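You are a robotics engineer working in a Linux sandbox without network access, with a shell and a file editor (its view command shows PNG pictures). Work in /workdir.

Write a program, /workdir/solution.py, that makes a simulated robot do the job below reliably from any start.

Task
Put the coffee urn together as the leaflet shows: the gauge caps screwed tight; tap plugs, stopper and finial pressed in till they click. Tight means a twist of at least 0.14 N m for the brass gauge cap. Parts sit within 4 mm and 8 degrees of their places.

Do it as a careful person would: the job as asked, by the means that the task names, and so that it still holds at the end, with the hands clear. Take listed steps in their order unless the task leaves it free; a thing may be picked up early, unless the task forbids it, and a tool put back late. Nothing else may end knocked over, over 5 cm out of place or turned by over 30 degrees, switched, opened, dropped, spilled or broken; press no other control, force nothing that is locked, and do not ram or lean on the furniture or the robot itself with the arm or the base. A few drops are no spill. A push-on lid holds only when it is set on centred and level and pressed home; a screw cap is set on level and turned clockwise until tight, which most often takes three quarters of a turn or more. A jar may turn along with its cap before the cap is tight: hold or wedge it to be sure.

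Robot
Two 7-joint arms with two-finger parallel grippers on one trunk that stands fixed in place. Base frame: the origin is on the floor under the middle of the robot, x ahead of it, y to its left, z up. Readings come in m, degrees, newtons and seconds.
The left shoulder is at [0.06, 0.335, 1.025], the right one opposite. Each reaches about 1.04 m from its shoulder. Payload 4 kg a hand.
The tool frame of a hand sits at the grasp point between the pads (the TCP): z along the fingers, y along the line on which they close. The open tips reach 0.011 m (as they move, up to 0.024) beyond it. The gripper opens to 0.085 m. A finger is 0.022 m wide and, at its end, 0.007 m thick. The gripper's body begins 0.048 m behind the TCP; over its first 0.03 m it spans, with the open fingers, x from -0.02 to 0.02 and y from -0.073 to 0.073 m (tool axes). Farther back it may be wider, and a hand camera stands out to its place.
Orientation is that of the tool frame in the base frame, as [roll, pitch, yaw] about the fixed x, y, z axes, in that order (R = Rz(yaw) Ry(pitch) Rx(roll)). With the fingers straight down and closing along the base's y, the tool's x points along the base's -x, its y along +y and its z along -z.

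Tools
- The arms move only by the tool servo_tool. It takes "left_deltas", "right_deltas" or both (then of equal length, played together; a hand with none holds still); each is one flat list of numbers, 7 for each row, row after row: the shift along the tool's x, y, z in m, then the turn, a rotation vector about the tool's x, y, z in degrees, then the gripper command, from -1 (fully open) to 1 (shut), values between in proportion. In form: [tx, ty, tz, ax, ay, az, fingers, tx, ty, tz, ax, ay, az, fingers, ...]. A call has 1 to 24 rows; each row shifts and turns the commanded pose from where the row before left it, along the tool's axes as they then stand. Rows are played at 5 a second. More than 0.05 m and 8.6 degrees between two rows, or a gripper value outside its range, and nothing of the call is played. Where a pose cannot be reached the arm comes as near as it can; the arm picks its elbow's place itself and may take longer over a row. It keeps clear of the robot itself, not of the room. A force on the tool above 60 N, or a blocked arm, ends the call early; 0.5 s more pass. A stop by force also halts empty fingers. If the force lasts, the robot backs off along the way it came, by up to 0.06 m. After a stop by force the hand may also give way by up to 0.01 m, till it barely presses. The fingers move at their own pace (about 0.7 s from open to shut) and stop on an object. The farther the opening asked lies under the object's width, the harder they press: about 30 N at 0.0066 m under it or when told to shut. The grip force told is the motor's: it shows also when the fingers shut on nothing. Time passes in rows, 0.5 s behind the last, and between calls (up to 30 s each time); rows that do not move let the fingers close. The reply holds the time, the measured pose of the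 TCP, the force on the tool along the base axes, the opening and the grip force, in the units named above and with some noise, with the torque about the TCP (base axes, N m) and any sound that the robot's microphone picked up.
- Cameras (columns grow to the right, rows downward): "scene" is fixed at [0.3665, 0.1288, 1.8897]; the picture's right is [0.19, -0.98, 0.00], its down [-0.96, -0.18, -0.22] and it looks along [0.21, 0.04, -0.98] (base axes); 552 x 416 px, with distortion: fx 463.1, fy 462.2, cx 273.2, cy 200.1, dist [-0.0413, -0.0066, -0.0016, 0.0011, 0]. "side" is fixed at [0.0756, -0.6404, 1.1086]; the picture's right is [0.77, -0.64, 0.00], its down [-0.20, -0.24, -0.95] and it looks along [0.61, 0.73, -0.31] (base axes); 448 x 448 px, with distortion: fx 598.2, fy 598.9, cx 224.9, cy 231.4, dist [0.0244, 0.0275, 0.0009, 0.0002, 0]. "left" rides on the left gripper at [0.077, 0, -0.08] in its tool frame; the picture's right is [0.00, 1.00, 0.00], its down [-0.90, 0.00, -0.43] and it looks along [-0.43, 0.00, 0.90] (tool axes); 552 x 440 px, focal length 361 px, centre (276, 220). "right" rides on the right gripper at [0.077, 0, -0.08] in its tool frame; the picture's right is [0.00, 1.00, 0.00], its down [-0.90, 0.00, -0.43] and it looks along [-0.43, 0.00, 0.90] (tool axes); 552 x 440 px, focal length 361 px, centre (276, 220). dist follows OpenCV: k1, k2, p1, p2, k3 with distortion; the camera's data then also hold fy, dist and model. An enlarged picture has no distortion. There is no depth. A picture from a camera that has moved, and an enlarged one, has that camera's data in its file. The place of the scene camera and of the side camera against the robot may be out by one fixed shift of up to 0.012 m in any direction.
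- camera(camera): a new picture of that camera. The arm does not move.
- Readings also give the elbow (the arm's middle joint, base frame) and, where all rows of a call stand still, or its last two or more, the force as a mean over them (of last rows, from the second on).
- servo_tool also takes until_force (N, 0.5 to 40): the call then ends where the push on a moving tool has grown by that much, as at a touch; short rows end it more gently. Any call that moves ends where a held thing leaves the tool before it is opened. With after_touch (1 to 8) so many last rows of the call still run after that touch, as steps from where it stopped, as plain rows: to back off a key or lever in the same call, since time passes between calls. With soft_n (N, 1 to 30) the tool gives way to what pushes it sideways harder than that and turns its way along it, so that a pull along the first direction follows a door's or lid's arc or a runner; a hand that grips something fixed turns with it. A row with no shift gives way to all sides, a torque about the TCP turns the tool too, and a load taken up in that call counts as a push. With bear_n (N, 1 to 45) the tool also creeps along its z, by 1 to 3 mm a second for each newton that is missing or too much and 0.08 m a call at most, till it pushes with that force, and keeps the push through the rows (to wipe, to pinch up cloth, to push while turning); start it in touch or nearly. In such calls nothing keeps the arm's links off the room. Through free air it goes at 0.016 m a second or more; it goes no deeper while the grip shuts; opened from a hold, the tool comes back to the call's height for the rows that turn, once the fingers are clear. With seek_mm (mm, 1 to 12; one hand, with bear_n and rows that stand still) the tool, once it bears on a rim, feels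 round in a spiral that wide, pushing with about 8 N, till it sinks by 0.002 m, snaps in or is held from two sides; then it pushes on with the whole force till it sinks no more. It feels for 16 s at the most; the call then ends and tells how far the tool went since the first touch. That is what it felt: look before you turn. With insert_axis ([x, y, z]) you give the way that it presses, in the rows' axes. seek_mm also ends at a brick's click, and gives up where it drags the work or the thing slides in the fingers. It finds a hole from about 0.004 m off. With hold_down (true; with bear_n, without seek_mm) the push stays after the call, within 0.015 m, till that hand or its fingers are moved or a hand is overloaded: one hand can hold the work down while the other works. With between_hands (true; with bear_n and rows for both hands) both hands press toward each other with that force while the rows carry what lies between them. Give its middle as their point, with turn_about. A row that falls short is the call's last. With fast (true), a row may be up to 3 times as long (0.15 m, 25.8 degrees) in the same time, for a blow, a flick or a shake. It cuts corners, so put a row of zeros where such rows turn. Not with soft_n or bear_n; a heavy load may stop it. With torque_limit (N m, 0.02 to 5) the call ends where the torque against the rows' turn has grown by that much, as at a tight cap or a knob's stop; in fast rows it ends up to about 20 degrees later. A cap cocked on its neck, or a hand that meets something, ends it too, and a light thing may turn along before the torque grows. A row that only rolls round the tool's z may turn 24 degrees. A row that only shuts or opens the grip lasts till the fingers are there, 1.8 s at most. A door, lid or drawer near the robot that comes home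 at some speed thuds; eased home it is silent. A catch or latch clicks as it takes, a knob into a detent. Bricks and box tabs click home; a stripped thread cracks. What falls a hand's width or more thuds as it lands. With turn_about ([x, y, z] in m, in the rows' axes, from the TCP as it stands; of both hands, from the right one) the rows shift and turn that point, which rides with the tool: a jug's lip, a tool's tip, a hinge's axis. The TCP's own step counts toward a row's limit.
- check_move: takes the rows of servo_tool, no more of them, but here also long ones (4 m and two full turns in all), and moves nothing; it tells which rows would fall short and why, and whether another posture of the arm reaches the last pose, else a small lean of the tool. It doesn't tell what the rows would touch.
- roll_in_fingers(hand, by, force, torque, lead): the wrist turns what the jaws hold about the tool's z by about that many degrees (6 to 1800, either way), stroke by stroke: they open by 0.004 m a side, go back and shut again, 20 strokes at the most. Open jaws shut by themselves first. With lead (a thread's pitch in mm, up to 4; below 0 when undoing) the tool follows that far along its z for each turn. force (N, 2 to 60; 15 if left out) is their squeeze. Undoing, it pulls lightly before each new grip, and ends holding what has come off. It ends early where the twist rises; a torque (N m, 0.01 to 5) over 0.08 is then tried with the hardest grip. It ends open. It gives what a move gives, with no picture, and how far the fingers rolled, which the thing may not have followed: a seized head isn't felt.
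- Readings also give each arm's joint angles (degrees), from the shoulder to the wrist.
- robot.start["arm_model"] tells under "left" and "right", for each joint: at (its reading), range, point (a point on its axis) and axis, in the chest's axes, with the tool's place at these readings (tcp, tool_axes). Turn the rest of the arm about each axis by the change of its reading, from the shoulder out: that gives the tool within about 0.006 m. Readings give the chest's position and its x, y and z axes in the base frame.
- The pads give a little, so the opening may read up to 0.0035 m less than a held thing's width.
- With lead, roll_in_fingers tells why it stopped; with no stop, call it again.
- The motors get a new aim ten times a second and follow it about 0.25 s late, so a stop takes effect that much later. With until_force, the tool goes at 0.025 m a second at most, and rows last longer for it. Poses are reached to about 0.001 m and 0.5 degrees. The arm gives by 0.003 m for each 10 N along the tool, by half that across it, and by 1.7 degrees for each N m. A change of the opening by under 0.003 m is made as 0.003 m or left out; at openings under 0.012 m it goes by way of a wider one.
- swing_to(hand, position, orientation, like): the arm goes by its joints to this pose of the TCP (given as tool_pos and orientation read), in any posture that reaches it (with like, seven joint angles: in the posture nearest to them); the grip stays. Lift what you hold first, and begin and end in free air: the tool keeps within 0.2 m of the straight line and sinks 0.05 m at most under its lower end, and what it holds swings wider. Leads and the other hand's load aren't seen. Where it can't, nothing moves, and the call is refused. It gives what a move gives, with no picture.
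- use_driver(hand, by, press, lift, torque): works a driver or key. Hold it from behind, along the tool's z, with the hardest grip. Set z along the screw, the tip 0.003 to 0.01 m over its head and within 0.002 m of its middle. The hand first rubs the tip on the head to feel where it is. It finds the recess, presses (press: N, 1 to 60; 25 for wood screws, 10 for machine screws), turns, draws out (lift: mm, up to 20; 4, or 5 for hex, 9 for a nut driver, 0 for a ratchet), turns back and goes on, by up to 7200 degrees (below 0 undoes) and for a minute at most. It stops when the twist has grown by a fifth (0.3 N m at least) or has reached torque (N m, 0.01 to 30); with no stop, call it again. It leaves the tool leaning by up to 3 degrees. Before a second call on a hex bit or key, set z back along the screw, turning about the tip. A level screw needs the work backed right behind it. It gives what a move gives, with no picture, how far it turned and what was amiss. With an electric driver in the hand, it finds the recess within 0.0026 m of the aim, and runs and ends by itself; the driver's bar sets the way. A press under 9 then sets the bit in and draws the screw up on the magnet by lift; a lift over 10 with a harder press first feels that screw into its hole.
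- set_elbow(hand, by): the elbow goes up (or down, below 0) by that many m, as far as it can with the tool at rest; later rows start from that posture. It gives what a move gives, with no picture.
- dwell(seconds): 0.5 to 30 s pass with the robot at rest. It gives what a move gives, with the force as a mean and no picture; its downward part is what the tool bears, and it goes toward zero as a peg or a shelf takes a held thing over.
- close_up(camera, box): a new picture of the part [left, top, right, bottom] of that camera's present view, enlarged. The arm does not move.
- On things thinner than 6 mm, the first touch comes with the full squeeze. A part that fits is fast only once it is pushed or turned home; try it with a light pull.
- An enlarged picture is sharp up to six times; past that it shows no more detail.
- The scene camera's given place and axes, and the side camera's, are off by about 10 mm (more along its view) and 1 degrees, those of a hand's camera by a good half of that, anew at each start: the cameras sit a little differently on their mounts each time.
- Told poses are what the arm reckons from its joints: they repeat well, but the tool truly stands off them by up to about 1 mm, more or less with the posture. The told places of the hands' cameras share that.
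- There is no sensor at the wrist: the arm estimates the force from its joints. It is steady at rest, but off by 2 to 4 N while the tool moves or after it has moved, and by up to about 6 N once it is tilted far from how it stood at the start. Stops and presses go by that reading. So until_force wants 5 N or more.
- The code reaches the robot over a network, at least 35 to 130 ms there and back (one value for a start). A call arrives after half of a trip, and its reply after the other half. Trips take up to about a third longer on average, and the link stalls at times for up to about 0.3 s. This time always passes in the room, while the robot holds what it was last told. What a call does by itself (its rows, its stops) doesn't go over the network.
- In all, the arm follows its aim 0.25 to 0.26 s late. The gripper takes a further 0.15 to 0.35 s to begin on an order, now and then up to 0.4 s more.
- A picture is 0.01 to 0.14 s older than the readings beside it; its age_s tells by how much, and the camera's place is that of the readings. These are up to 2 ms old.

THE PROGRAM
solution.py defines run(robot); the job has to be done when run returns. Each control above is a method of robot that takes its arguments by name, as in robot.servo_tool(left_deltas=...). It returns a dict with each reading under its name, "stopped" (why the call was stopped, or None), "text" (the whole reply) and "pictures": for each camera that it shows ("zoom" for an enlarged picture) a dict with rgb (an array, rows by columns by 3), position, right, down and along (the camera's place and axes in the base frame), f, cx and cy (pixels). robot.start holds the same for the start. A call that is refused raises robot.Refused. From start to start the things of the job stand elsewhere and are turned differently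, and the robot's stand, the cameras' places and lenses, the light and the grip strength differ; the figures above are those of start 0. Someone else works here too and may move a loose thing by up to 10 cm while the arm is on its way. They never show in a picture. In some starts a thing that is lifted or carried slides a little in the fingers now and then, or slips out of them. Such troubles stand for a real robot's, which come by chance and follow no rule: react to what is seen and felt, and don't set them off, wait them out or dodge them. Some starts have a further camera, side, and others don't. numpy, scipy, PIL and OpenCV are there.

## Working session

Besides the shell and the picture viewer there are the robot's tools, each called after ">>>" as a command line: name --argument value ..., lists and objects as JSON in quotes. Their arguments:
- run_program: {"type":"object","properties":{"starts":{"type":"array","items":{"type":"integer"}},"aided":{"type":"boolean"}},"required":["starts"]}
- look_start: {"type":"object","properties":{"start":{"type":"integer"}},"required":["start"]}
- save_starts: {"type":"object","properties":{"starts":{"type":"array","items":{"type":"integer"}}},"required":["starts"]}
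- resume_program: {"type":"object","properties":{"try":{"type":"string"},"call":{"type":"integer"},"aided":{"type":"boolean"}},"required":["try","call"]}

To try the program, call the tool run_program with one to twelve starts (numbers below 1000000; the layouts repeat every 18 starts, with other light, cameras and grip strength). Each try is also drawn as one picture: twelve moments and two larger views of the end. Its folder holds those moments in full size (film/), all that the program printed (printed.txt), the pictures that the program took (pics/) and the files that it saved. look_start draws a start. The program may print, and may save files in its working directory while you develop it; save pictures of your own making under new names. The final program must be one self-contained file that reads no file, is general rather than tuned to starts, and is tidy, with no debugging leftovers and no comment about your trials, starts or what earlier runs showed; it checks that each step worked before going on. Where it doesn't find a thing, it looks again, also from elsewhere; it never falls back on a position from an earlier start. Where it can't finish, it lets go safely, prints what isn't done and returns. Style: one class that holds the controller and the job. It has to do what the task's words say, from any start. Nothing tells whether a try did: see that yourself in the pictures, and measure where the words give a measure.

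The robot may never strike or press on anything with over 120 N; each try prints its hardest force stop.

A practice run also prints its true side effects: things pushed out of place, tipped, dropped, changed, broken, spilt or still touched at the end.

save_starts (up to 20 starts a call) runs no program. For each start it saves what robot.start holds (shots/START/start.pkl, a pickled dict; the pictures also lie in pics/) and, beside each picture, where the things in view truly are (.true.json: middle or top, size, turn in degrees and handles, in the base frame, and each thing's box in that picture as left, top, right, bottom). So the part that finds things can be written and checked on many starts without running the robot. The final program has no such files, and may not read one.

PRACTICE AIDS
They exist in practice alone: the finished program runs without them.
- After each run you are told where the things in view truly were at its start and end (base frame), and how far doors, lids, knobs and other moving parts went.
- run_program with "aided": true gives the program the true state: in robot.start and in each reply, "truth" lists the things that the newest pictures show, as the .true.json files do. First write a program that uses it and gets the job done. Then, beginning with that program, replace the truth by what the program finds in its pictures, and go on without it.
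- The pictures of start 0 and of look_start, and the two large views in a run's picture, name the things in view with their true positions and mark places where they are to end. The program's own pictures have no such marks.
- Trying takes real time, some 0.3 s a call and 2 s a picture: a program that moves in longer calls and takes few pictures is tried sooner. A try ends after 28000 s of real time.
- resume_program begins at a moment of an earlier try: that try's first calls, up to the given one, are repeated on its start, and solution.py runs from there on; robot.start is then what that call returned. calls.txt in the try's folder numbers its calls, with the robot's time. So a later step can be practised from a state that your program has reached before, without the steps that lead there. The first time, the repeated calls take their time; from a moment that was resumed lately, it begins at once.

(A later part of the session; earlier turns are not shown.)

>>> run_program --starts '[4,7,8,10]' --aided true

```text
start 4: the program ran to its end; ended at 882 s after 503 calls; force stops 0; side effects: none; picture: runs/033_start4/film.png
truly, at the start (base frame, m): inner coffee pot middle [0.764, 0.279, 0.78], turned -90.0 degrees; brass filter basket middle [0.765, 0.427, 0.75], turned -98.0 degrees; water spreader middle [0.563, 0.498, 0.733], turned -76.0 degrees; domed urn lid middle [0.85, -0.247, 0.765], turned -62.0 degrees; urn drip tray middle [0.543, 0.313, 0.73], turned -82.0 degrees; black drip grid middle [0.647, 0.304, 0.734], turned -94.0 degrees; gauge glass middle [0.606, -0.133, 0.777], turned -89.0 degrees; orange gauge seal middle [0.512, -0.062, 0.724], turned -86.0 degrees; gauge glass middle [0.607, -0.18, 0.777], turned -89.0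 degrees; orange gauge seal middle [0.548, -0.124, 0.724], turned -64.0 degrees; brass finial middle [0.593, -0.077, 0.738], turned -74.0 degrees; brass gauge cap middle [0.665, -0.201, 0.734], turned -108.0 degrees; blue tap plug middle [0.608, -0.23, 0.748], turned -89.0 degrees; brass gauge cap middle [0.536, -0.234, 0.734], turned -99.0 degrees; red tap plug middle [0.608, -0.286, 0.748], turned -89.0 degrees; black filler stopper middle [0.519, -0.287, 0.734], turned -91.0 degrees
truly, at the end (base frame, m): inner coffee pot middle [0.717, 0.11, 0.87], turned -106.0 degrees; brass filter basket middle [0.719, 0.11, 0.915], turned -128.0 degrees; water spreader middle [0.72, 0.11, 0.936], turned -107.0 degrees; domed urn lid middle [0.717, 0.11, 0.955], turned -34.0 degrees; urn drip tray middle [0.566, 0.109, 0.734], turned -90.0 degrees; black drip grid middle [0.567, 0.11, 0.742], turned -91.0 degrees; gauge glass middle [0.623, 0.07, 0.875], turned -75.0 degrees; orange gauge seal middle [0.623, 0.15, 0.919], turned -85.0 degrees; gauge glass middle [0.622, 0.15, 0.875], turned -60.0 degrees; orange gauge seal middle [0.623, 0.07, 0.919], turned -74.0 degrees; brass finial middle [0.717, 0.11, 1.009], turned -104.0 degrees; brass gauge cap middle [0.623, 0.15, 0.92], turned -82.0 degrees; blue tap plug middle [0.567, 0.15, 0.831], turned -90.0 degrees; brass gauge cap middle [0.623, 0.07, 0.92], turned -84.0 degrees; red tap plug middle [0.567, 0.07, 0.831], turned -90.0 degrees; black filler stopper middle [0.717, 0.011, 0.908], turned 30.0 degrees
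tray: the tray is no longer where it was
spent {'servo_tool': (277, 235), 'swing_to': (12, 14), 'check_move': (64, 20), 'camera': (125, 70), 'close_up': (21, 19), 'roll_in_fingers': (4, 107)} 599 cpu 107

start 7: the program ran to its end; ended at 319 s after 140 calls; force stops 0; side effects: urn grid is still touched; picture: runs/033_start7/film.png
truly, at the start (base frame, m): inner coffee pot middle [0.769, 0.314, 0.78], turned -92.0 degrees; brass filter basket middle [0.717, 0.501, 0.75], turned -75.0 degrees; water spreader middle [0.555, 0.46, 0.733], turned -81.0 degrees; domed urn lid middle [0.848, -0.194, 0.765], turned -63.0 degrees; urn drip tray middle [0.554, 0.287, 0.73], turned -96.0 degrees; black drip grid middle [0.649, 0.285, 0.734], turned -90.0 degrees; gauge glass middle [0.609, -0.112, 0.777], turned -78.0 degrees; orange gauge seal middle [0.528, -0.037, 0.724], turned -118.0 degrees; gauge glass middle [0.619, -0.158, 0.777], turned -78.0 degrees; orange gauge seal middle [0.575, -0.05, 0.724], turned -90.0 degrees; brass finial middle [0.75, -0.043, 0.738], turned -70.0 degrees; brass gauge cap middle [0.538, -0.138, 0.734], turned -89.0 degrees; blue tap plug middle [0.63, -0.207, 0.748], turned -78.0 degrees; brass gauge cap middle [0.545, -0.183, 0.734], turned -82.0 degrees; red tap plug middle [0.642, -0.261, 0.748], turned -78.0 degrees; black filler stopper middle [0.531, -0.257, 0.734], turned -73.0 degrees
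truly, at the end (base frame, m): inner coffee pot middle [0.769, 0.314, 0.78], turned -92.0 degrees; brass filter basket middle [0.717, 0.501, 0.75], turned -75.0 degrees; water spreader middle [0.555, 0.46, 0.733], turned -81.0 degrees; domed urn lid middle [0.848, -0.194, 0.765], turned -63.0 degrees; urn drip tray middle [0.522, 0.129, 0.738], turned -88.0 degrees; black drip grid middle [0.484, 0.103, 0.759], turned -92.0 degrees; gauge glass middle [0.609, -0.112, 0.777], turned -78.0 degrees; orange gauge seal middle [0.528, -0.037, 0.724], turned -118.0 degrees; gauge glass middle [0.619, -0.158, 0.777], turned -78.0 degrees; orange gauge seal middle [0.575, -0.05, 0.724], turned -90.0 degrees; brass finial middle [0.75, -0.043, 0.738], turned -70.0 degrees; brass gauge cap middle [0.538, -0.138, 0.734], turned -89.0 degrees; blue tap plug middle [0.63, -0.207, 0.748], turned -78.0 degrees; brass gauge cap middle [0.545, -0.183, 0.734], turned -82.0 degrees; red tap plug middle [0.642, -0.261, 0.748], turned -78.0 degrees; black filler stopper middle [0.531, -0.257, 0.734], turned -73.0 degrees
grid: the grid does not go into its seat
grid: there is no room to put the grid in as it is held
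grid: there is no room to put the grid in as it is held
grid: there is no room to put the grid in as it is held
grid: there is no room to put the grid in as it is held
Traceback (most recent call last):
RuntimeError: there is no room to put the grid in as it is held
spent {'servo_tool': (64, 144), 'swing_to': (3, 4), 'check_move': (18, 7), 'camera': (31, 22), 'close_up': (19, 16), 'dwell': (5, 4)} 276 cpu 51

start 8: the program ran to its end; ended at 142 s after 97 calls; force stops 0; side effects: urn grid is still touched; picture: runs/033_start8/film.png
truly, at the start (base frame, m): inner coffee pot middle [0.823, 0.293, 0.78], turned -86.0 degrees; brass filter basket middle [0.755, 0.476, 0.75], turned -88.0 degrees; water spreader middle [0.562, 0.452, 0.733], turned -114.0 degrees; domed urn lid middle [0.835, -0.16, 0.765], turned -78.0 degrees; urn drip tray middle [0.546, 0.305, 0.73], turned -85.0 degrees; black drip grid middle [0.693, 0.281, 0.734], turned -101.0 degrees; gauge glass middle [0.626, -0.119, 0.777], turned -87.0 degrees; orange gauge seal middle [0.51, -0.063, 0.724], turned -103.0 degrees; gauge glass middle [0.629, -0.166, 0.777], turned -87.0 degrees; orange gauge seal middle [0.596, -0.05, 0.724], turned -78.0 degrees; brass finial middle [0.726, -0.046, 0.738], turned -88.0 degrees; brass gauge cap middle [0.673, -0.045, 0.734], turned -116.0 degrees; blue tap plug middle [0.631, -0.216, 0.748], turned -87.0 degrees; brass gauge cap middle [0.534, -0.138, 0.734], turned -62.0 degrees; red tap plug middle [0.635, -0.272, 0.748], turned -87.0 degrees; black filler stopper middle [0.519, -0.238, 0.734], turned -110.0 degrees
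truly, at the end (base frame, m): inner coffee pot middle [0.823, 0.293, 0.78], turned -86.0 degrees; brass filter basket middle [0.755, 0.476, 0.75], turned -88.0 degrees; water spreader middle [0.562, 0.452, 0.733], turned -114.0 degrees; domed urn lid middle [0.835, -0.16, 0.765], turned -78.0 degrees; urn drip tray middle [0.566, 0.109, 0.734], turned -90.0 degrees; black drip grid middle [0.692, 0.28, 0.773], turned -101.0 degrees; gauge glass middle [0.626, -0.119, 0.777], turned -87.0 degrees; orange gauge seal middle [0.51, -0.063, 0.724], turned -103.0 degrees; gauge glass middle [0.629, -0.166, 0.777], turned -87.0 degrees; orange gauge seal middle [0.596, -0.05, 0.724], turned -78.0 degrees; brass finial middle [0.726, -0.046, 0.738], turned -88.0 degrees; brass gauge cap middle [0.673, -0.045, 0.734], turned -116.0 degrees; blue tap plug middle [0.631, -0.216, 0.748], turned -87.0 degrees; brass gauge cap middle [0.534, -0.138, 0.734], turned -62.0 degrees; red tap plug middle [0.635, -0.272, 0.748], turned -87.0 degrees; black filler stopper middle [0.519, -0.238, 0.734], turned -110.0 degrees
grid: there is no room to put the grid in as it is held
grid: there is no room to put the grid in as it is held
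grid: there is no room to put the grid in as it is held
grid: there is no room to put the grid in as it is held
grid: there is no room to put the grid in as it is held
Traceback (most recent call last):
RuntimeError: there is no room to put the grid in as it is held
spent {'servo_tool': (34, 29), 'swing_to': (3, 4), 'check_move': (17, 6), 'camera': (24, 16), 'close_up': (19, 15)} 142 cpu 48

start 10: the program ran to its end; ended at 1006 s after 484 calls; force stops 0; side effects: none; picture: runs/033_start10/film.png
truly, at the start (base frame, m): inner coffee pot middle [0.772, 0.288, 0.78], turned -89.0 degrees; brass filter basket middle [0.717, 0.455, 0.75], turned -104.0 degrees; water spreader middle [0.571, 0.436, 0.733], turned -111.0 degrees; domed urn lid middle [0.875, -0.152, 0.765], turned -76.0 degrees; urn drip tray middle [0.549, 0.293, 0.73], turned -90.0 degrees; black drip grid middle [0.645, 0.294, 0.734], turned -84.0 degrees; gauge glass middle [0.611, -0.095, 0.777], turned -77.0 degrees; orange gauge seal middle [0.567, -0.032, 0.724], turned -79.0 degrees; gauge glass middle [0.621, -0.141, 0.777], turned -77.0 degrees; orange gauge seal middle [0.635, -0.031, 0.724], turned -83.0 degrees; brass finial middle [0.705, -0.051, 0.738], turned -66.0 degrees; brass gauge cap middle [0.515, -0.166, 0.734], turned -85.0 degrees; blue tap plug middle [0.632, -0.19, 0.748], turned -77.0 degrees; brass gauge cap middle [0.521, -0.234, 0.734], turned -92.0 degrees; red tap plug middle [0.644, -0.244, 0.748], turned -77.0 degrees; black filler stopper middle [0.673, -0.309, 0.734], turned -116.0 degrees
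truly, at the end (base frame, m): inner coffee pot middle [0.772, 0.288, 0.78], turned -89.0 degrees; brass filter basket middle [0.717, 0.455, 0.75], turned -104.0 degrees; water spreader middle [0.571, 0.436, 0.733], turned -111.0 degrees; domed urn lid middle [0.875, -0.152, 0.765], turned -76.0 degrees; urn drip tray middle [0.561, 0.102, 0.734], turned -87.0 degrees; black drip grid middle [0.561, 0.102, 0.742], turned -87.0 degrees; gauge glass middle [0.616, 0.145, 0.875], turned -57.0 degrees; orange gauge seal middle [0.561, -0.199, 0.724], turned -149.0 degrees; gauge glass middle [0.619, 0.065, 0.875], turned -28.0 degrees; orange gauge seal middle [0.616, 0.145, 0.919], turned -88.0 degrees; brass finial middle [0.705, -0.051, 0.738], turned -66.0 degrees; brass gauge cap middle [0.616, 0.146, 0.92], turned -61.0 degrees; blue tap plug middle [0.56, 0.143, 0.831], turned -88.0 degrees; brass gauge cap middle [0.62, 0.066, 0.92], turned -24.0 degrees; red tap plug middle [0.564, 0.063, 0.831], turned -86.0 degrees; black filler stopper middle [0.717, 0.011, 0.908], turned -29.0 degrees
seal: the seal has slipped out of the fingers
cap: the cap does not go into its seat
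cap: the right hand did not get where it should: out of reach
pot: there is no room to take the pot and put it in
pot: there is no room to take the pot and put it in
pot: there is no room to take the pot and put it in
pot: there is no room to take the pot and put it in
pot: there is no room to take the pot and put it in
Traceback (most recent call last):
RuntimeError: there is no room to take the pot and put it in
spent {'servo_tool': (259, 379), 'swing_to': (11, 15), 'check_move': (60, 23), 'camera': (112, 59), 'close_up': (33, 28), 'roll_in_fingers': (4, 105), 'dwell': (5, 6)} 785 cpu 144
```

```bash
cd /workdir; ls; wc -l src/* dev/* tools/*; cat tools/build.sh
```

```text
dev
pics
runs
shots
solution.py
src
start0
tools
v
   194 src/a_geometry.py
   154 src/b_models.py
   239 src/c_vision.py
   337 src/d_robot.py
   309 src/e_job.py
   105 dev/b2.py
    36 dev/ba.py
    72 dev/base.py
    69 dev/cal.pkl
    65 dev/cal2.pkl
    69 dev/cal3.pkl
     1 dev/cams0.pkl
    27 dev/d1.py
    13 dev/e1.py
    41 dev/e2.py
    15 dev/e3.py
    21 dev/e4.py
   100 dev/geo.py
    11 dev/h1.py
    17 dev/h2.py
    12 dev/h3.py
    44 dev/hooks.py
    23 dev/lg.py
    32 dev/m1.py
    52 dev/m2.py
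    27 dev/m3.py
    16 dev/m4.py
     5 dev/m5.py
    41 dev/m6.py
    15 dev/mount.py
    12 dev/mount2.py
    38 dev/off.py
    36 dev/p1.py
    38 dev/p2.py
    37 dev/p3.py
    19 dev/s1.py
     9 dev/t1.py
     7 dev/t2.py
    21 dev/t3.py
    21 dev/t4.py
    14 dev/t5.py
    12 dev/t6.py
    20 dev/t7.py
    43 dev/truth0.pkl
    15 dev/u1.py
    24 dev/u2.py
    28 dev/u3.py
    40 dev/urn0.pkl
    45 dev/urn1.pkl
    41 dev/urn2.pkl
     7 dev/x0.py
    13 dev/x1.py
     4 tools/build.sh
     4 tools/last.sh
    20 tools/lp.py
    15 tools/mont.py
     3 tools/o.sh
    16 tools/pv.py
    31 tools/s.py
  2795 total
#!/bin/bash
cd /workdir
if [ "$1" = final ]; then cat src/[a-e]_*.py | grep -v '#DEV' > solution.py; else cat src/[a-e]_*.py dev/hooks.py $1 > solution.py; fi
python3 -c "import ast;ast.parse(open('/workdir/solution.py').read())" && wc -l solution.py
```

```bash
cd /workdir; cat src/a_*.py src/b_*.py
```

```text
import functools
from types import SimpleNamespace

import cv2
import numpy as np
from scipy.optimize import least_squares
from scipy.spatial.transform import Rotation

UP = np.array([0.0, 0.0, 1.0])


# ---------------------------------------------------------------- poses (4 x 4 matrices, mm)

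def pose_of(position=(0, 0, 0), rotation=None):
    pose = np.eye(4)
    pose[:3, 3] = position
    if rotation is not None:
        pose[:3, :3] = rotation
    return pose


def turned(degrees):
    """Rotation matrix of a rotation vector given in degrees."""
    return cv2.Rodrigues(np.radians(np.asarray(degrees, float)))[0]


def upright(x=0.0, y=0.0, z=0.0, yaw=0.0):
    return pose_of((x, y, z), turned(UP * yaw))


def nudged(pose, change, pivot=(0, 0, 0)):
    """The pose shifted and turned about a pivot, all six numbers along its own axes."""
    rotation = turned(change[3:])
    return pose @ pose_of(np.add(change[:3], pivot) - rotation @ pivot, rotation)


def shifted(pose, offset):
    return pose_of(offset) @ pose


def inverse(pose):
    return pose_of(-pose[:3, 3] @ pose[:3, :3], pose[:3, :3].T)


def apply(pose, points):
    return np.asarray(points, float) @ pose[:3, :3].T + pose[:3, 3]


def yaw_of(pose):
    return np.degrees(np.arctan2(pose[1, 0], pose[0, 0]))


def lean_of(pose):
    return np.degrees(np.arccos(np.clip(pose[2, 2], -1, 1)))


def gap_between(a, b):
    """Distance (mm) and angle (degrees) from one pose to another."""
    turn = Rotation.from_matrix(a[:3, :3].T @ b[:3, :3])
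    return np.linalg.norm(a[:3, 3] - b[:3, 3]), np.degrees(turn.magnitude())


def hand_axes(heading, tilt):
    """Fingers down and tilted toward the heading, with the camera on the far, upper side."""
    return turned(UP * heading) @ turned((0, -tilt, 0)) @ np.diag([1.0, -1.0, -1.0])


# ---------------------------------------------------------------- shapes

def shape(rings=(), bands=(), lines=(), sides=(), balls=(), tubes=(), boxes=(), colour=None, spots=()):
    """A thing in its own frame, with the origin under its middle and z up.

    Seen as edges: rings (z, radius[, x, y]), bands (rings that show only from the side), lines (from, to)
    and the outlines of round sides (z0, radius0, z1, radius1) and of balls (z, radius). Solid: tubes (z0, z1, outer, inner[, x, y])
    and boxes (x0, x1, y0, y1, z0, z1). The spots are points of its surface that show its colour.
    """
    def table(rows, width):
        return np.array([tuple(r) + (0,) * (width - len(r)) for r in rows], float).reshape(-1, width)
    return SimpleNamespace(rings=table(rings, 4), bands=table(bands, 4), lines=np.array(lines, float).reshape(-1, 2, 3),
                           sides=table(sides, 4), balls=balls, tubes=table(tubes, 6), boxes=table(boxes, 6),
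                           colour=colour, spots=table(spots, 3))


def circle(z, radius, count=12):
    angles = np.arange(count) * 2 * np.pi / count
    return [(radius * np.cos(a), radius * np.sin(a), z) for a in angles]


def frame(x0, x1, y0, y1, z):
    corners = [(x0, y0, z), (x1, y0, z), (x1, y1, z), (x0, y1, z)]
    return [(corners[i - 1], corners[i]) for i in range(4)]


def lathe(profile, bore=None, rings=(), **more):
    """A round thing from its profile of (z, radius) pairs; a bore is (z0, z1, radius)."""
    sides = [(*a, *b) for a, b in zip(profile, profile[1:]) if b[0] > a[0]]
    tubes = []
    for z0, r0, z1, r1 in sides:
        steps = np.linspace((z0, r0), (z1, r1), 2 + int(abs(r1 - r0) // 6))
        for (low, a), (high, b) in zip(steps, steps[1:]):
            hollow = bore is not None and bore[0] <= (low + high) / 2 <= bore[1]
            tubes.append((low, high, min(a, b), bore[2] if hollow else 0))
    mouths = [(z, bore[2]) for z in bore[:2]] if bore else []
    return shape(rings=[*profile, *mouths, *rings], sides=sides, tubes=tubes, **more)


def block(x, y, z0, z1):
    """The edges of a box that reaches x and y to either side."""
    return (frame(-x, x, -y, y, z0) + frame(-x, x, -y, y, z1)
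            + [((a, b, z0), (a, b, z1)) for a in (-x, x) for b in (-y, y)])


def edge_points(form, eye, spacing):
    """Points along the edges of a shape as seen from the eye, and the edges' directions."""
    points, directions, lines = [], [], list(form.lines)
    for z, radius, x, y in [*form.rings, *(form.bands if np.hypot(*eye[:2]) > 0.3 * abs(eye[2]) else ())]:
        count = int(np.clip(2 * np.pi * radius / spacing, 16, 120))
        angles = (np.arange(count) + 0.5) * 2 * np.pi / count
        points.append(np.c_[x + radius * np.cos(angles), y + radius * np.sin(angles), np.full(count, z)])
        directions.append(np.c_[-np.sin(angles), np.cos(angles), np.zeros(count)])
    for z, radius in form.balls:
        sight = eye - UP * z
        axes = np.linalg.svd(sight[None])[2][1:]
        spokes = np.array(circle(0, 1, int(np.clip(2 * np.pi * radius / spacing, 16, 120))))[:, :2] @ axes
        near = radius ** 2 / (sight @ sight)
        points.append(UP * z + near * sight + radius * np.sqrt(max(1 - near, 0)) * spokes)
        directions.append(np.cross(spokes, sight / np.linalg.norm(sight)))
    for z0, r0, z1, r1 in form.sides:
        cosine = (r0 + (r1 - r0) * (eye[2] - z0) / (z1 - z0)) / max(np.hypot(*eye[:2]), 1e-6)
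        if abs(cosine) < 0.95:
            for a in np.arctan2(eye[1], eye[0]) + np.array([-1, 1]) * np.arccos(cosine):
                lines.append(np.array([(r * np.cos(a), r * np.sin(a), z) for z, r in ((z0, r0), (z1, r1))]))
    for start, end in lines:
        length = np.linalg.norm(end - start)
        along = (end - start) / length
        sight = (eye - start) / np.linalg.norm(eye - start)
        count = int(np.clip(length * np.linalg.norm(np.cross(along, sight)) / spacing + 0.5, 0, 50))
        points.append(start + np.outer((np.arange(count) + 0.5) / max(count, 1), end - start))
        directions.append(np.tile(along, (count, 1)))
    return np.vstack(points), np.vstack(directions)


def hidden(form, points, eye, margin):
    """Which points the shape's solids, grown by the margin, hide from the eye."""
    rays = eye - points
    rays = np.where(np.abs(rays) < 1e-9, 1e-9, rays)
    result = np.zeros(len(points), bool)
    for z0, z1, outer, inner, x, y in form.tubes:
        ends = (np.array([[z0 - margin], [z1 + margin]]) - points[:, 2]) / rays[:, 2]
        first, last = np.maximum(ends.min(0), 0), np.minimum(ends.max(0), 1)
        flat, way = points[:, :2] - (x, y), rays[:, :2]
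        nearest = np.clip(-(flat * way).sum(1) / (way * way).sum(1), first, last)
        radii = np.linalg.norm(flat + np.array([first, nearest, last])[..., None] * way, axis=2)
        result |= (first < last) & (radii[1] < outer + margin) & (radii.max(0) > (inner - margin) * (inner > 0))
    for box in form.boxes:
        ends = (np.array([box[0::2] - margin, box[1::2] + margin])[:, None] - points) / rays
        result |= np.maximum(ends.min(0).max(1), 0) < np.minimum(ends.max(0).min(1), 1)
    return result


def skin(form, spacing):
    """Points all over the surface of the shape's solids."""
    def spread(low, high):
        return np.linspace(low, high, 2 + int((high - low) // spacing))
    points = []
    for z0, z1, outer, _, x, y in form.tubes:
        points += [np.add(circle(z, outer, 8 + int(6 * outer // spacing)), (x, y, 0)) for z in spread(z0, z1)]
    for box in form.boxes:
        cells = np.stack(np.meshgrid(*(spread(*box[k:k + 2]) for k in (0, 2, 4))), -1).reshape(-1, 3)
        points.append(cells[((cells == box[0::2]) | (cells == box[1::2])).any(1)])
    return np.vstack(points)


def gaps_to(form, points, within):
    """For each of the shape's solids its distance from the nearest point, below zero where one lies inside."""
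    ends = np.r_[form.boxes, [(x - r, x + r, y - r, y + r, z0, z1) for z0, z1, r, _, x, y in form.tubes] or np.zeros((0, 6))]
    points = points[((points > ends[:, 0::2].min(0) - within) & (points < ends[:, 1::2].max(0) + within)).all(1)]
    if len(points) == 0:
        return []
    beyond = [np.maximum(box[0::2] - points, points - box[1::2]) for box in form.boxes]
    for z0, z1, outer, inner, x, y in form.tubes:
        radii = np.hypot(points[:, 0] - x, points[:, 1] - y)
        beyond.append(np.c_[np.maximum(radii - outer, inner - radii if inner else -outer),
                            np.maximum(z0 - points[:, 2], points[:, 2] - z1)])
    return [(np.linalg.norm(np.maximum(b, 0), axis=1) + np.minimum(b.max(1), 0)).min() for b in beyond]


def between(start, end, step, turn_step=8.0):
    """Poses in even steps along the straight way from start to end, the start left out."""
    turn = Rotation.from_matrix(start[:3, :3].T @ end[:3, :3]).as_rotvec(degrees=True)
    shift = end[:3, 3] - start[:3, 3]
    count = int(max(np.linalg.norm(shift) / step, np.linalg.norm(turn) / turn_step)) + 1
    return [pose_of(start[:3, 3] + share * shift, start[:3, :3] @ turned(share * turn))
            for share in np.arange(1, count + 1) / count]


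EDGE_CONTRAST = 0.035
EDGE_NOISE = 0.5

# Ranges of log(red / green), log(green / blue) and log(brightness), all against the table's white.
COLOURS = {
    'brass': ((0.08, 0.36), (0.35, 9), (-1.6, 9)), 'wood': ((0.08, 0.36), (0.2, 1.0), (-1.2, 9)),
    'orange': ((0.36, 1.0), (0.5, 9), (-1.4, 9)), 'red': ((0.85, 9), (-0.5, 1.0), (-1.4, 9)),
    'blue': ((-9, -0.1), (-9, -0.3), (-1.4, 9)), 'black': ((-9, 9), (-9, 9), (-9, -1.2)),
    'grey': ((-0.12, 0.12), (-0.2, 0.12), (-3, 9)), 'green': ((-0.4, -0.025), (-0.1, 0.4), (-1.4, 9))}


def tip_of(width):
    """How far the finger tips reach beyond the TCP at this opening."""
    return 24.3 - 57.15 + np.sqrt(57.15 ** 2 - (width / 2 - 6.2) ** 2)


def gripper_shape(width):
    """The fingers with their links, and the whole hand with its camera and wrist, in the tool frame."""
    tip, half = tip_of(width), width / 2
    finger = [(-10.8, 10.8, half, half + 7, tip - 37.5, tip), (-9, 9, half, half + 13, tip - 37.5, tip - 6),
              (-14, 14, half + 8, half + 20, tip - 42, tip - 28), (-14, 14, half + 3, half + 31, tip - 58, tip - 40),
              (-19, 19, 0, 62 + 0.13 * width, -100, -62), (-19, 19, half + 3, 48 + 0.25 * width, -66, tip - 56)]
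    fingers = finger + [(x0, x1, -y1, -y0, z0, z1) for x0, x1, y0, y1, z0, z1 in finger]
    body = [(-20, 20, -38, 38, -100, -48), (-55, 38, -38, 38, -145, -83), (38, 99, -24, 24, -125, -83),
            (-46, 80, -46, 46, -180, -140), (-48, 48, -48, 48, -350, -180)]
    strip = [((y, -37), (y, -7)) for y in (0.15, 1.8, 7.1)] + [((2, z), (6.5, z)) for z in (-37.25, -2.55)]
    lines = [[(10.5, side * (half + y), tip + z) for y, z in line] for line in strip for side in (-1, 1)]
    return shape(lines=lines, boxes=fingers), shape(boxes=fingers + body)


GAUGES = [(-94, 40), (-94, -40)]
TAPS = [(-150, 40), (-150, -40)]
FILLER = (0, -99)

URN = shape(
    rings=[(198, 76.4), (198, 73.2), (196.5, 71.55), (190, 57.8), (187.7, 55.7)]
    + [(*ring, *at) for at in GAUGES for ring in ((195, 9.6), (195, 7.9), (193.6, 6.6), (116, 10.6), (116, 8.65))]
    + [(*ring, *at) for at in TAPS for ring in ((108, 12.2), (108, 7.65), (106.6, 6.56))]
    + [(*ring, *FILLER) for ring in ((186, 15), (186, 12.27), (184.6, 11.15))],
    lines=[((-190, -70, z), (-190, 70, z)) for z in (0,)]
    + [((-188, y, z), (-110, y, z)) for y in (-76.6, 76.6) for z in (0, 12)],
    tubes=[(0, 190, 75, 58), (190, 198, 76.4, 73.2), (151, 186, 15, 12.3, *FILLER)]
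    + [(*tube, *at) for at in GAUGES for tube in ((183, 195, 9.6, 7.9), (167, 183, 11.6, 0), (92, 116, 10.6, 8.7))]
    + [(*tube, *at) for at in TAPS for tube in ((80, 108, 12.2, 7.7), (67, 80, 5, 0))],
    boxes=[(-190, -60, -76.6, 76.6, 0, 4), (-190, -109, 71.5, 76.6, 0, 12), (-190, -109, -76.6, -71.5, 0, 12),
           (-113, -109, -76.6, 76.6, 0, 12), (-140, -60, 34, 46, 88, 100), (-140, -60, -46, -34, 88, 100)])


def plug_shape(colour):
    handle = [((x, -16, 41.75), (x, 16, 41.75)) for x in (-3.6, 3.6)]
    handle += [((-2.5, y, 41.75), (2.5, y, 41.75)) for y in (-17.75, 17.75)]
    handle += [((x, y, 25), (x, y, 40)) for x in (-3.6, 3.6) for y in (-17.75, 17.75)]
    handle += [((x, y, 23.3), (x, y + 7, 23.3)) for x in (-3.6, 3.6) for y in (-16, 9)]
    return lathe([(0, 6), (18, 6), (18, 8.5), (22, 8.5)], lines=handle, boxes=[(-3.6, 3.6, -17.75, 17.75, 23.3, 41.75)],
                 colour=colour, spots=[(x, y, z) for y in (-12, -4, 4, 12) for x, z in ((0, 42), (-4, 33), (4, 33))])


SHAPES = {
    'urn': URN,
    'rack': shape(lines=block(20, 100, 0, 25), boxes=[(-20, 20, -100, 100, 0, 25)], colour='wood',
                  spots=[(x, y, 25) for x in (-15, 15) for y in range(-90, 91, 20)]),
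    'tray': shape(lines=block(70, 36, 0, 20) + frame(-67, 67, -33, 33, 20) + frame(-67, 67, -33, 33, 3),
                  boxes=[(-70, 70, -36, 36, 0, 3), (-70, 70, -36, -33, 0, 20), (-70, 70, 33, 36, 0, 20),
                         (-70, -67, -36, 36, 0, 20), (67, 70, -36, 36, 0, 20)],
                  colour='grey', spots=[(x, y, 3) for y in (-20, 0, 20) for x in (-50, -25, 0, 25, 50)]),
    'grid': shape(lines=block(32, 66, 0, 10), boxes=[(-32, 32, -66, 66, 0, 10), (-12, 12, -3, 3, 10, 28)],
                  colour='black', spots=[(x, y, 10) for x in (-29, 0, 29) for y in range(-63, 64, 21)]),
    'blue plug': plug_shape('blue'),
    'red plug': plug_shape('red'),
    'glass': lathe([(0.5, 5.9), (104, 5.9)], rings=[(105, 4.9)], bands=[(z, 6.4) for z in (22, 37.5, 53, 68, 83)],
                   colour='green', spots=circle(105, 4.5, 8) + circle(95, 6, 6)),
    'seal': lathe([(0, 9.35), (9, 9.35)], bore=(0, 8.3, 6.5), colour='orange', spots=circle(9, 8)),
    'cap': lathe([(0, 13.75), (26.3, 13.7), (28, 12.3)], colour='brass', spots=circle(28, 8) + circle(14, 14)),
    'stopper': lathe([(0, 10.2), (12, 10.4), (12, 15), (25, 15), (28, 12)], colour='black',
                     spots=circle(28, 8) + circle(19, 15)),
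    'pot': lathe([(0, 54), (100, 54), (100, 63), (103, 63), (103, 54), (120, 54)], bore=(3, 118.6, 50.5),
                 colour='grey', spots=circle(103, 59) + circle(3, 30)),
    'basket': lathe([(0, 46.8), (45, 47), (45, 55.85), (48, 55.85), (48, 47), (61, 47)], bore=(38, 59.8, 43.9),
                    rings=[(38, 36.7)], colour='brass', spots=circle(48, 53) + circle(25, 47)),
    'spreader': lathe([(0, 41.55), (2, 41.55), (2, 3.3), (7, 3.3), (7, 9), (23, 9), (25.5, 7)], colour='black',
                      spots=circle(25.5, 4, 6) + circle(16, 9, 6)),
    'lid': lathe([(0.5, 70), (35.8, 70), (52, 52), (62, 12.3), (78, 12.3), (80, 10.5), (80, 4), (90, 4)],
                 colour='black', spots=circle(80, 8, 6) + circle(70, 12.3, 6)),
    'finial': shape(rings=[(0, 9.5), (13, 9.5)], sides=[(0, 9.5, 13, 9.5)], balls=[(21.5, 12.45)],
                    tubes=[(0, 16, 9.5, 0), (16, 27, 11, 0), (19.5, 23.5, 12.3, 0), (27, 37, 5, 0)], colour='brass',
                    spots=circle(30, 9.5) + circle(7, 9.5)),
}
COUNTS = {kind: 2 if kind in ('glass', 'seal', 'cap') else 1 for kind in SHAPES}
RACK_FEET = {'glass': 5, 'blue plug': 7, 'red plug': 7}
OBLONG = ('rack', 'tray', 'grid', 'blue plug', 'red plug')
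WIDE = ('tray', 'grid', 'pot', 'basket', 'spreader', 'lid')


def handling(width, low, back, tilts, entry, spots=((0, 0),), spare=(13, 7), lift=25, slide=0, short=0, clicks=False, soft=False):
    """How a part is held and put in, in its own frame.

    The fingers close along its y on a spot of this width; the pads' lowest corner is at the height
    low, so far back from the spot. The hand's tilts and spare openings are listed best first. The
    part comes free after the lift, and meets its seat's guides at the entry height; where there is
    no room above the seat, it slides in from so far in front.
    """
    return SimpleNamespace(**locals())


HANDLING = {
    'tray': handling(3, 8, 10, (8, 0), 8, spots=((0, -34.5), (0, 34.5)), spare=(20, 12), slide=80, short=4.5),
    'grid': handling(6, 12, 2, (50,), 16, spare=(18, 12), slide=80),
    'blue plug': handling(36, 24, 3, (45,), 18, spare=(7,), lift=35, clicks=True),
    'red plug': handling(36, 24, 3, (45,), 18, spare=(7,), lift=35, clicks=True),
    'glass': handling(12, 94, 1.5, (35, 25, 45), 92, lift=35),
    'seal': handling(18.7, 1.5, 4, (20, 30, 40), 13, soft=True),
    'cap': handling(27.6, 12, 4, (25, 35, 45), 16),
    'stopper': handling(29.6, 13.5, 3, (30, 40, 20), 12, clicks=True),
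    'pot': handling(5, 105, 6, (30, 40, 20), 104, spots=((0, 52.2), (0, -52.2)), spare=(17,)),
    'basket': handling(3.5, 50, 4, (30, 40, 20), 45, spots=((0, 45.5), (0, -45.5)), spare=(17,)),
    'spreader': handling(18, 9, 5, (20, 30), 23),
    'lid': handling(24.6, 64, 2, (35, 45, 25), 38),
    'finial': handling(24.5, 10, 2, (35, 45, 25, 55), 11, clicks=True),
}

# The leaflet's steps in their order: the part, what it goes on, and its seat there.
LEAFLET = [
    ('tray', 'urn', upright(-150, 0, 4, -90)), ('grid', 'tray', upright(0, 0, 4, 90)),
    ('blue plug', 'urn', upright(*TAPS[0], 90)), ('red plug', 'urn', upright(*TAPS[1], 90)),
    *((kind, 'urn', upright(*at, z)) for kind, z in (('glass', 103), ('seal', 195), ('cap', 190)) for at in GAUGES),
    ('stopper', 'urn', upright(*FILLER, 174)), ('pot', 'urn', upright(z=90)), ('basket', 'urn', upright(z=165)),
    ('spreader', 'basket', upright(z=38)), ('lid', 'urn', upright(z=190)), ('finial', 'lid', upright(z=80)),
]
TRIES_ASIDE = [(0, 0, 0), (0, 0, 0), (-2, 0, 0), (2, 0, 0), (0, 2, 0), (0, -2, 0)]
CAP_TIGHT = 186
CAP_PITCH = 1.5
CAP_TORQUE = 0.28

TABLE = SimpleNamespace(x=(490, 960), y=(-350, 680), z=720)
SHOULDERS = {'left': np.array([60, 335, 1025]), 'right': np.array([60, -335, 1025])}
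SIDES = {'left': 1, 'right': -1}
EASY_POSTURE = [0, 20, 0, 100, 0, 50, 0]
FREE_HEIGHT = 1120

# Viewpoints over a hand's half of the table: x, distance from the middle, height, heading and tilt.
VIEWPOINTS = [(600, 275, 490, 0, 30), (620, 0, 500, 0, 30), (760, 260, 460, 0, 25), (660, 400, 440, -60, 40),
              (520, 250, 440, 0, 25), (780, 60, 480, -10, 32)]

# The loose things in the order of the search, and the likeness from which each is taken as found.
SURE = {'grid': 0.6, 'basket': 0.5, 'pot': 0.42, 'lid': 0.38, 'spreader': 0.42, 'tray': 0.38, 'rack': 0.3, 'blue plug': 0.33,
        'red plug': 0.33, 'glass': 0.18, 'stopper': 0.45, 'cap': 0.4, 'finial': 0.5, 'seal': 0.45}
RIVALS = {'cap': [('finial', -0.15)], 'finial': [('cap', 0.15)]}


@functools.lru_cache(maxsize=None)
def hand_skin(width):
    return skin(gripper_shape(width)[1], 6)
```

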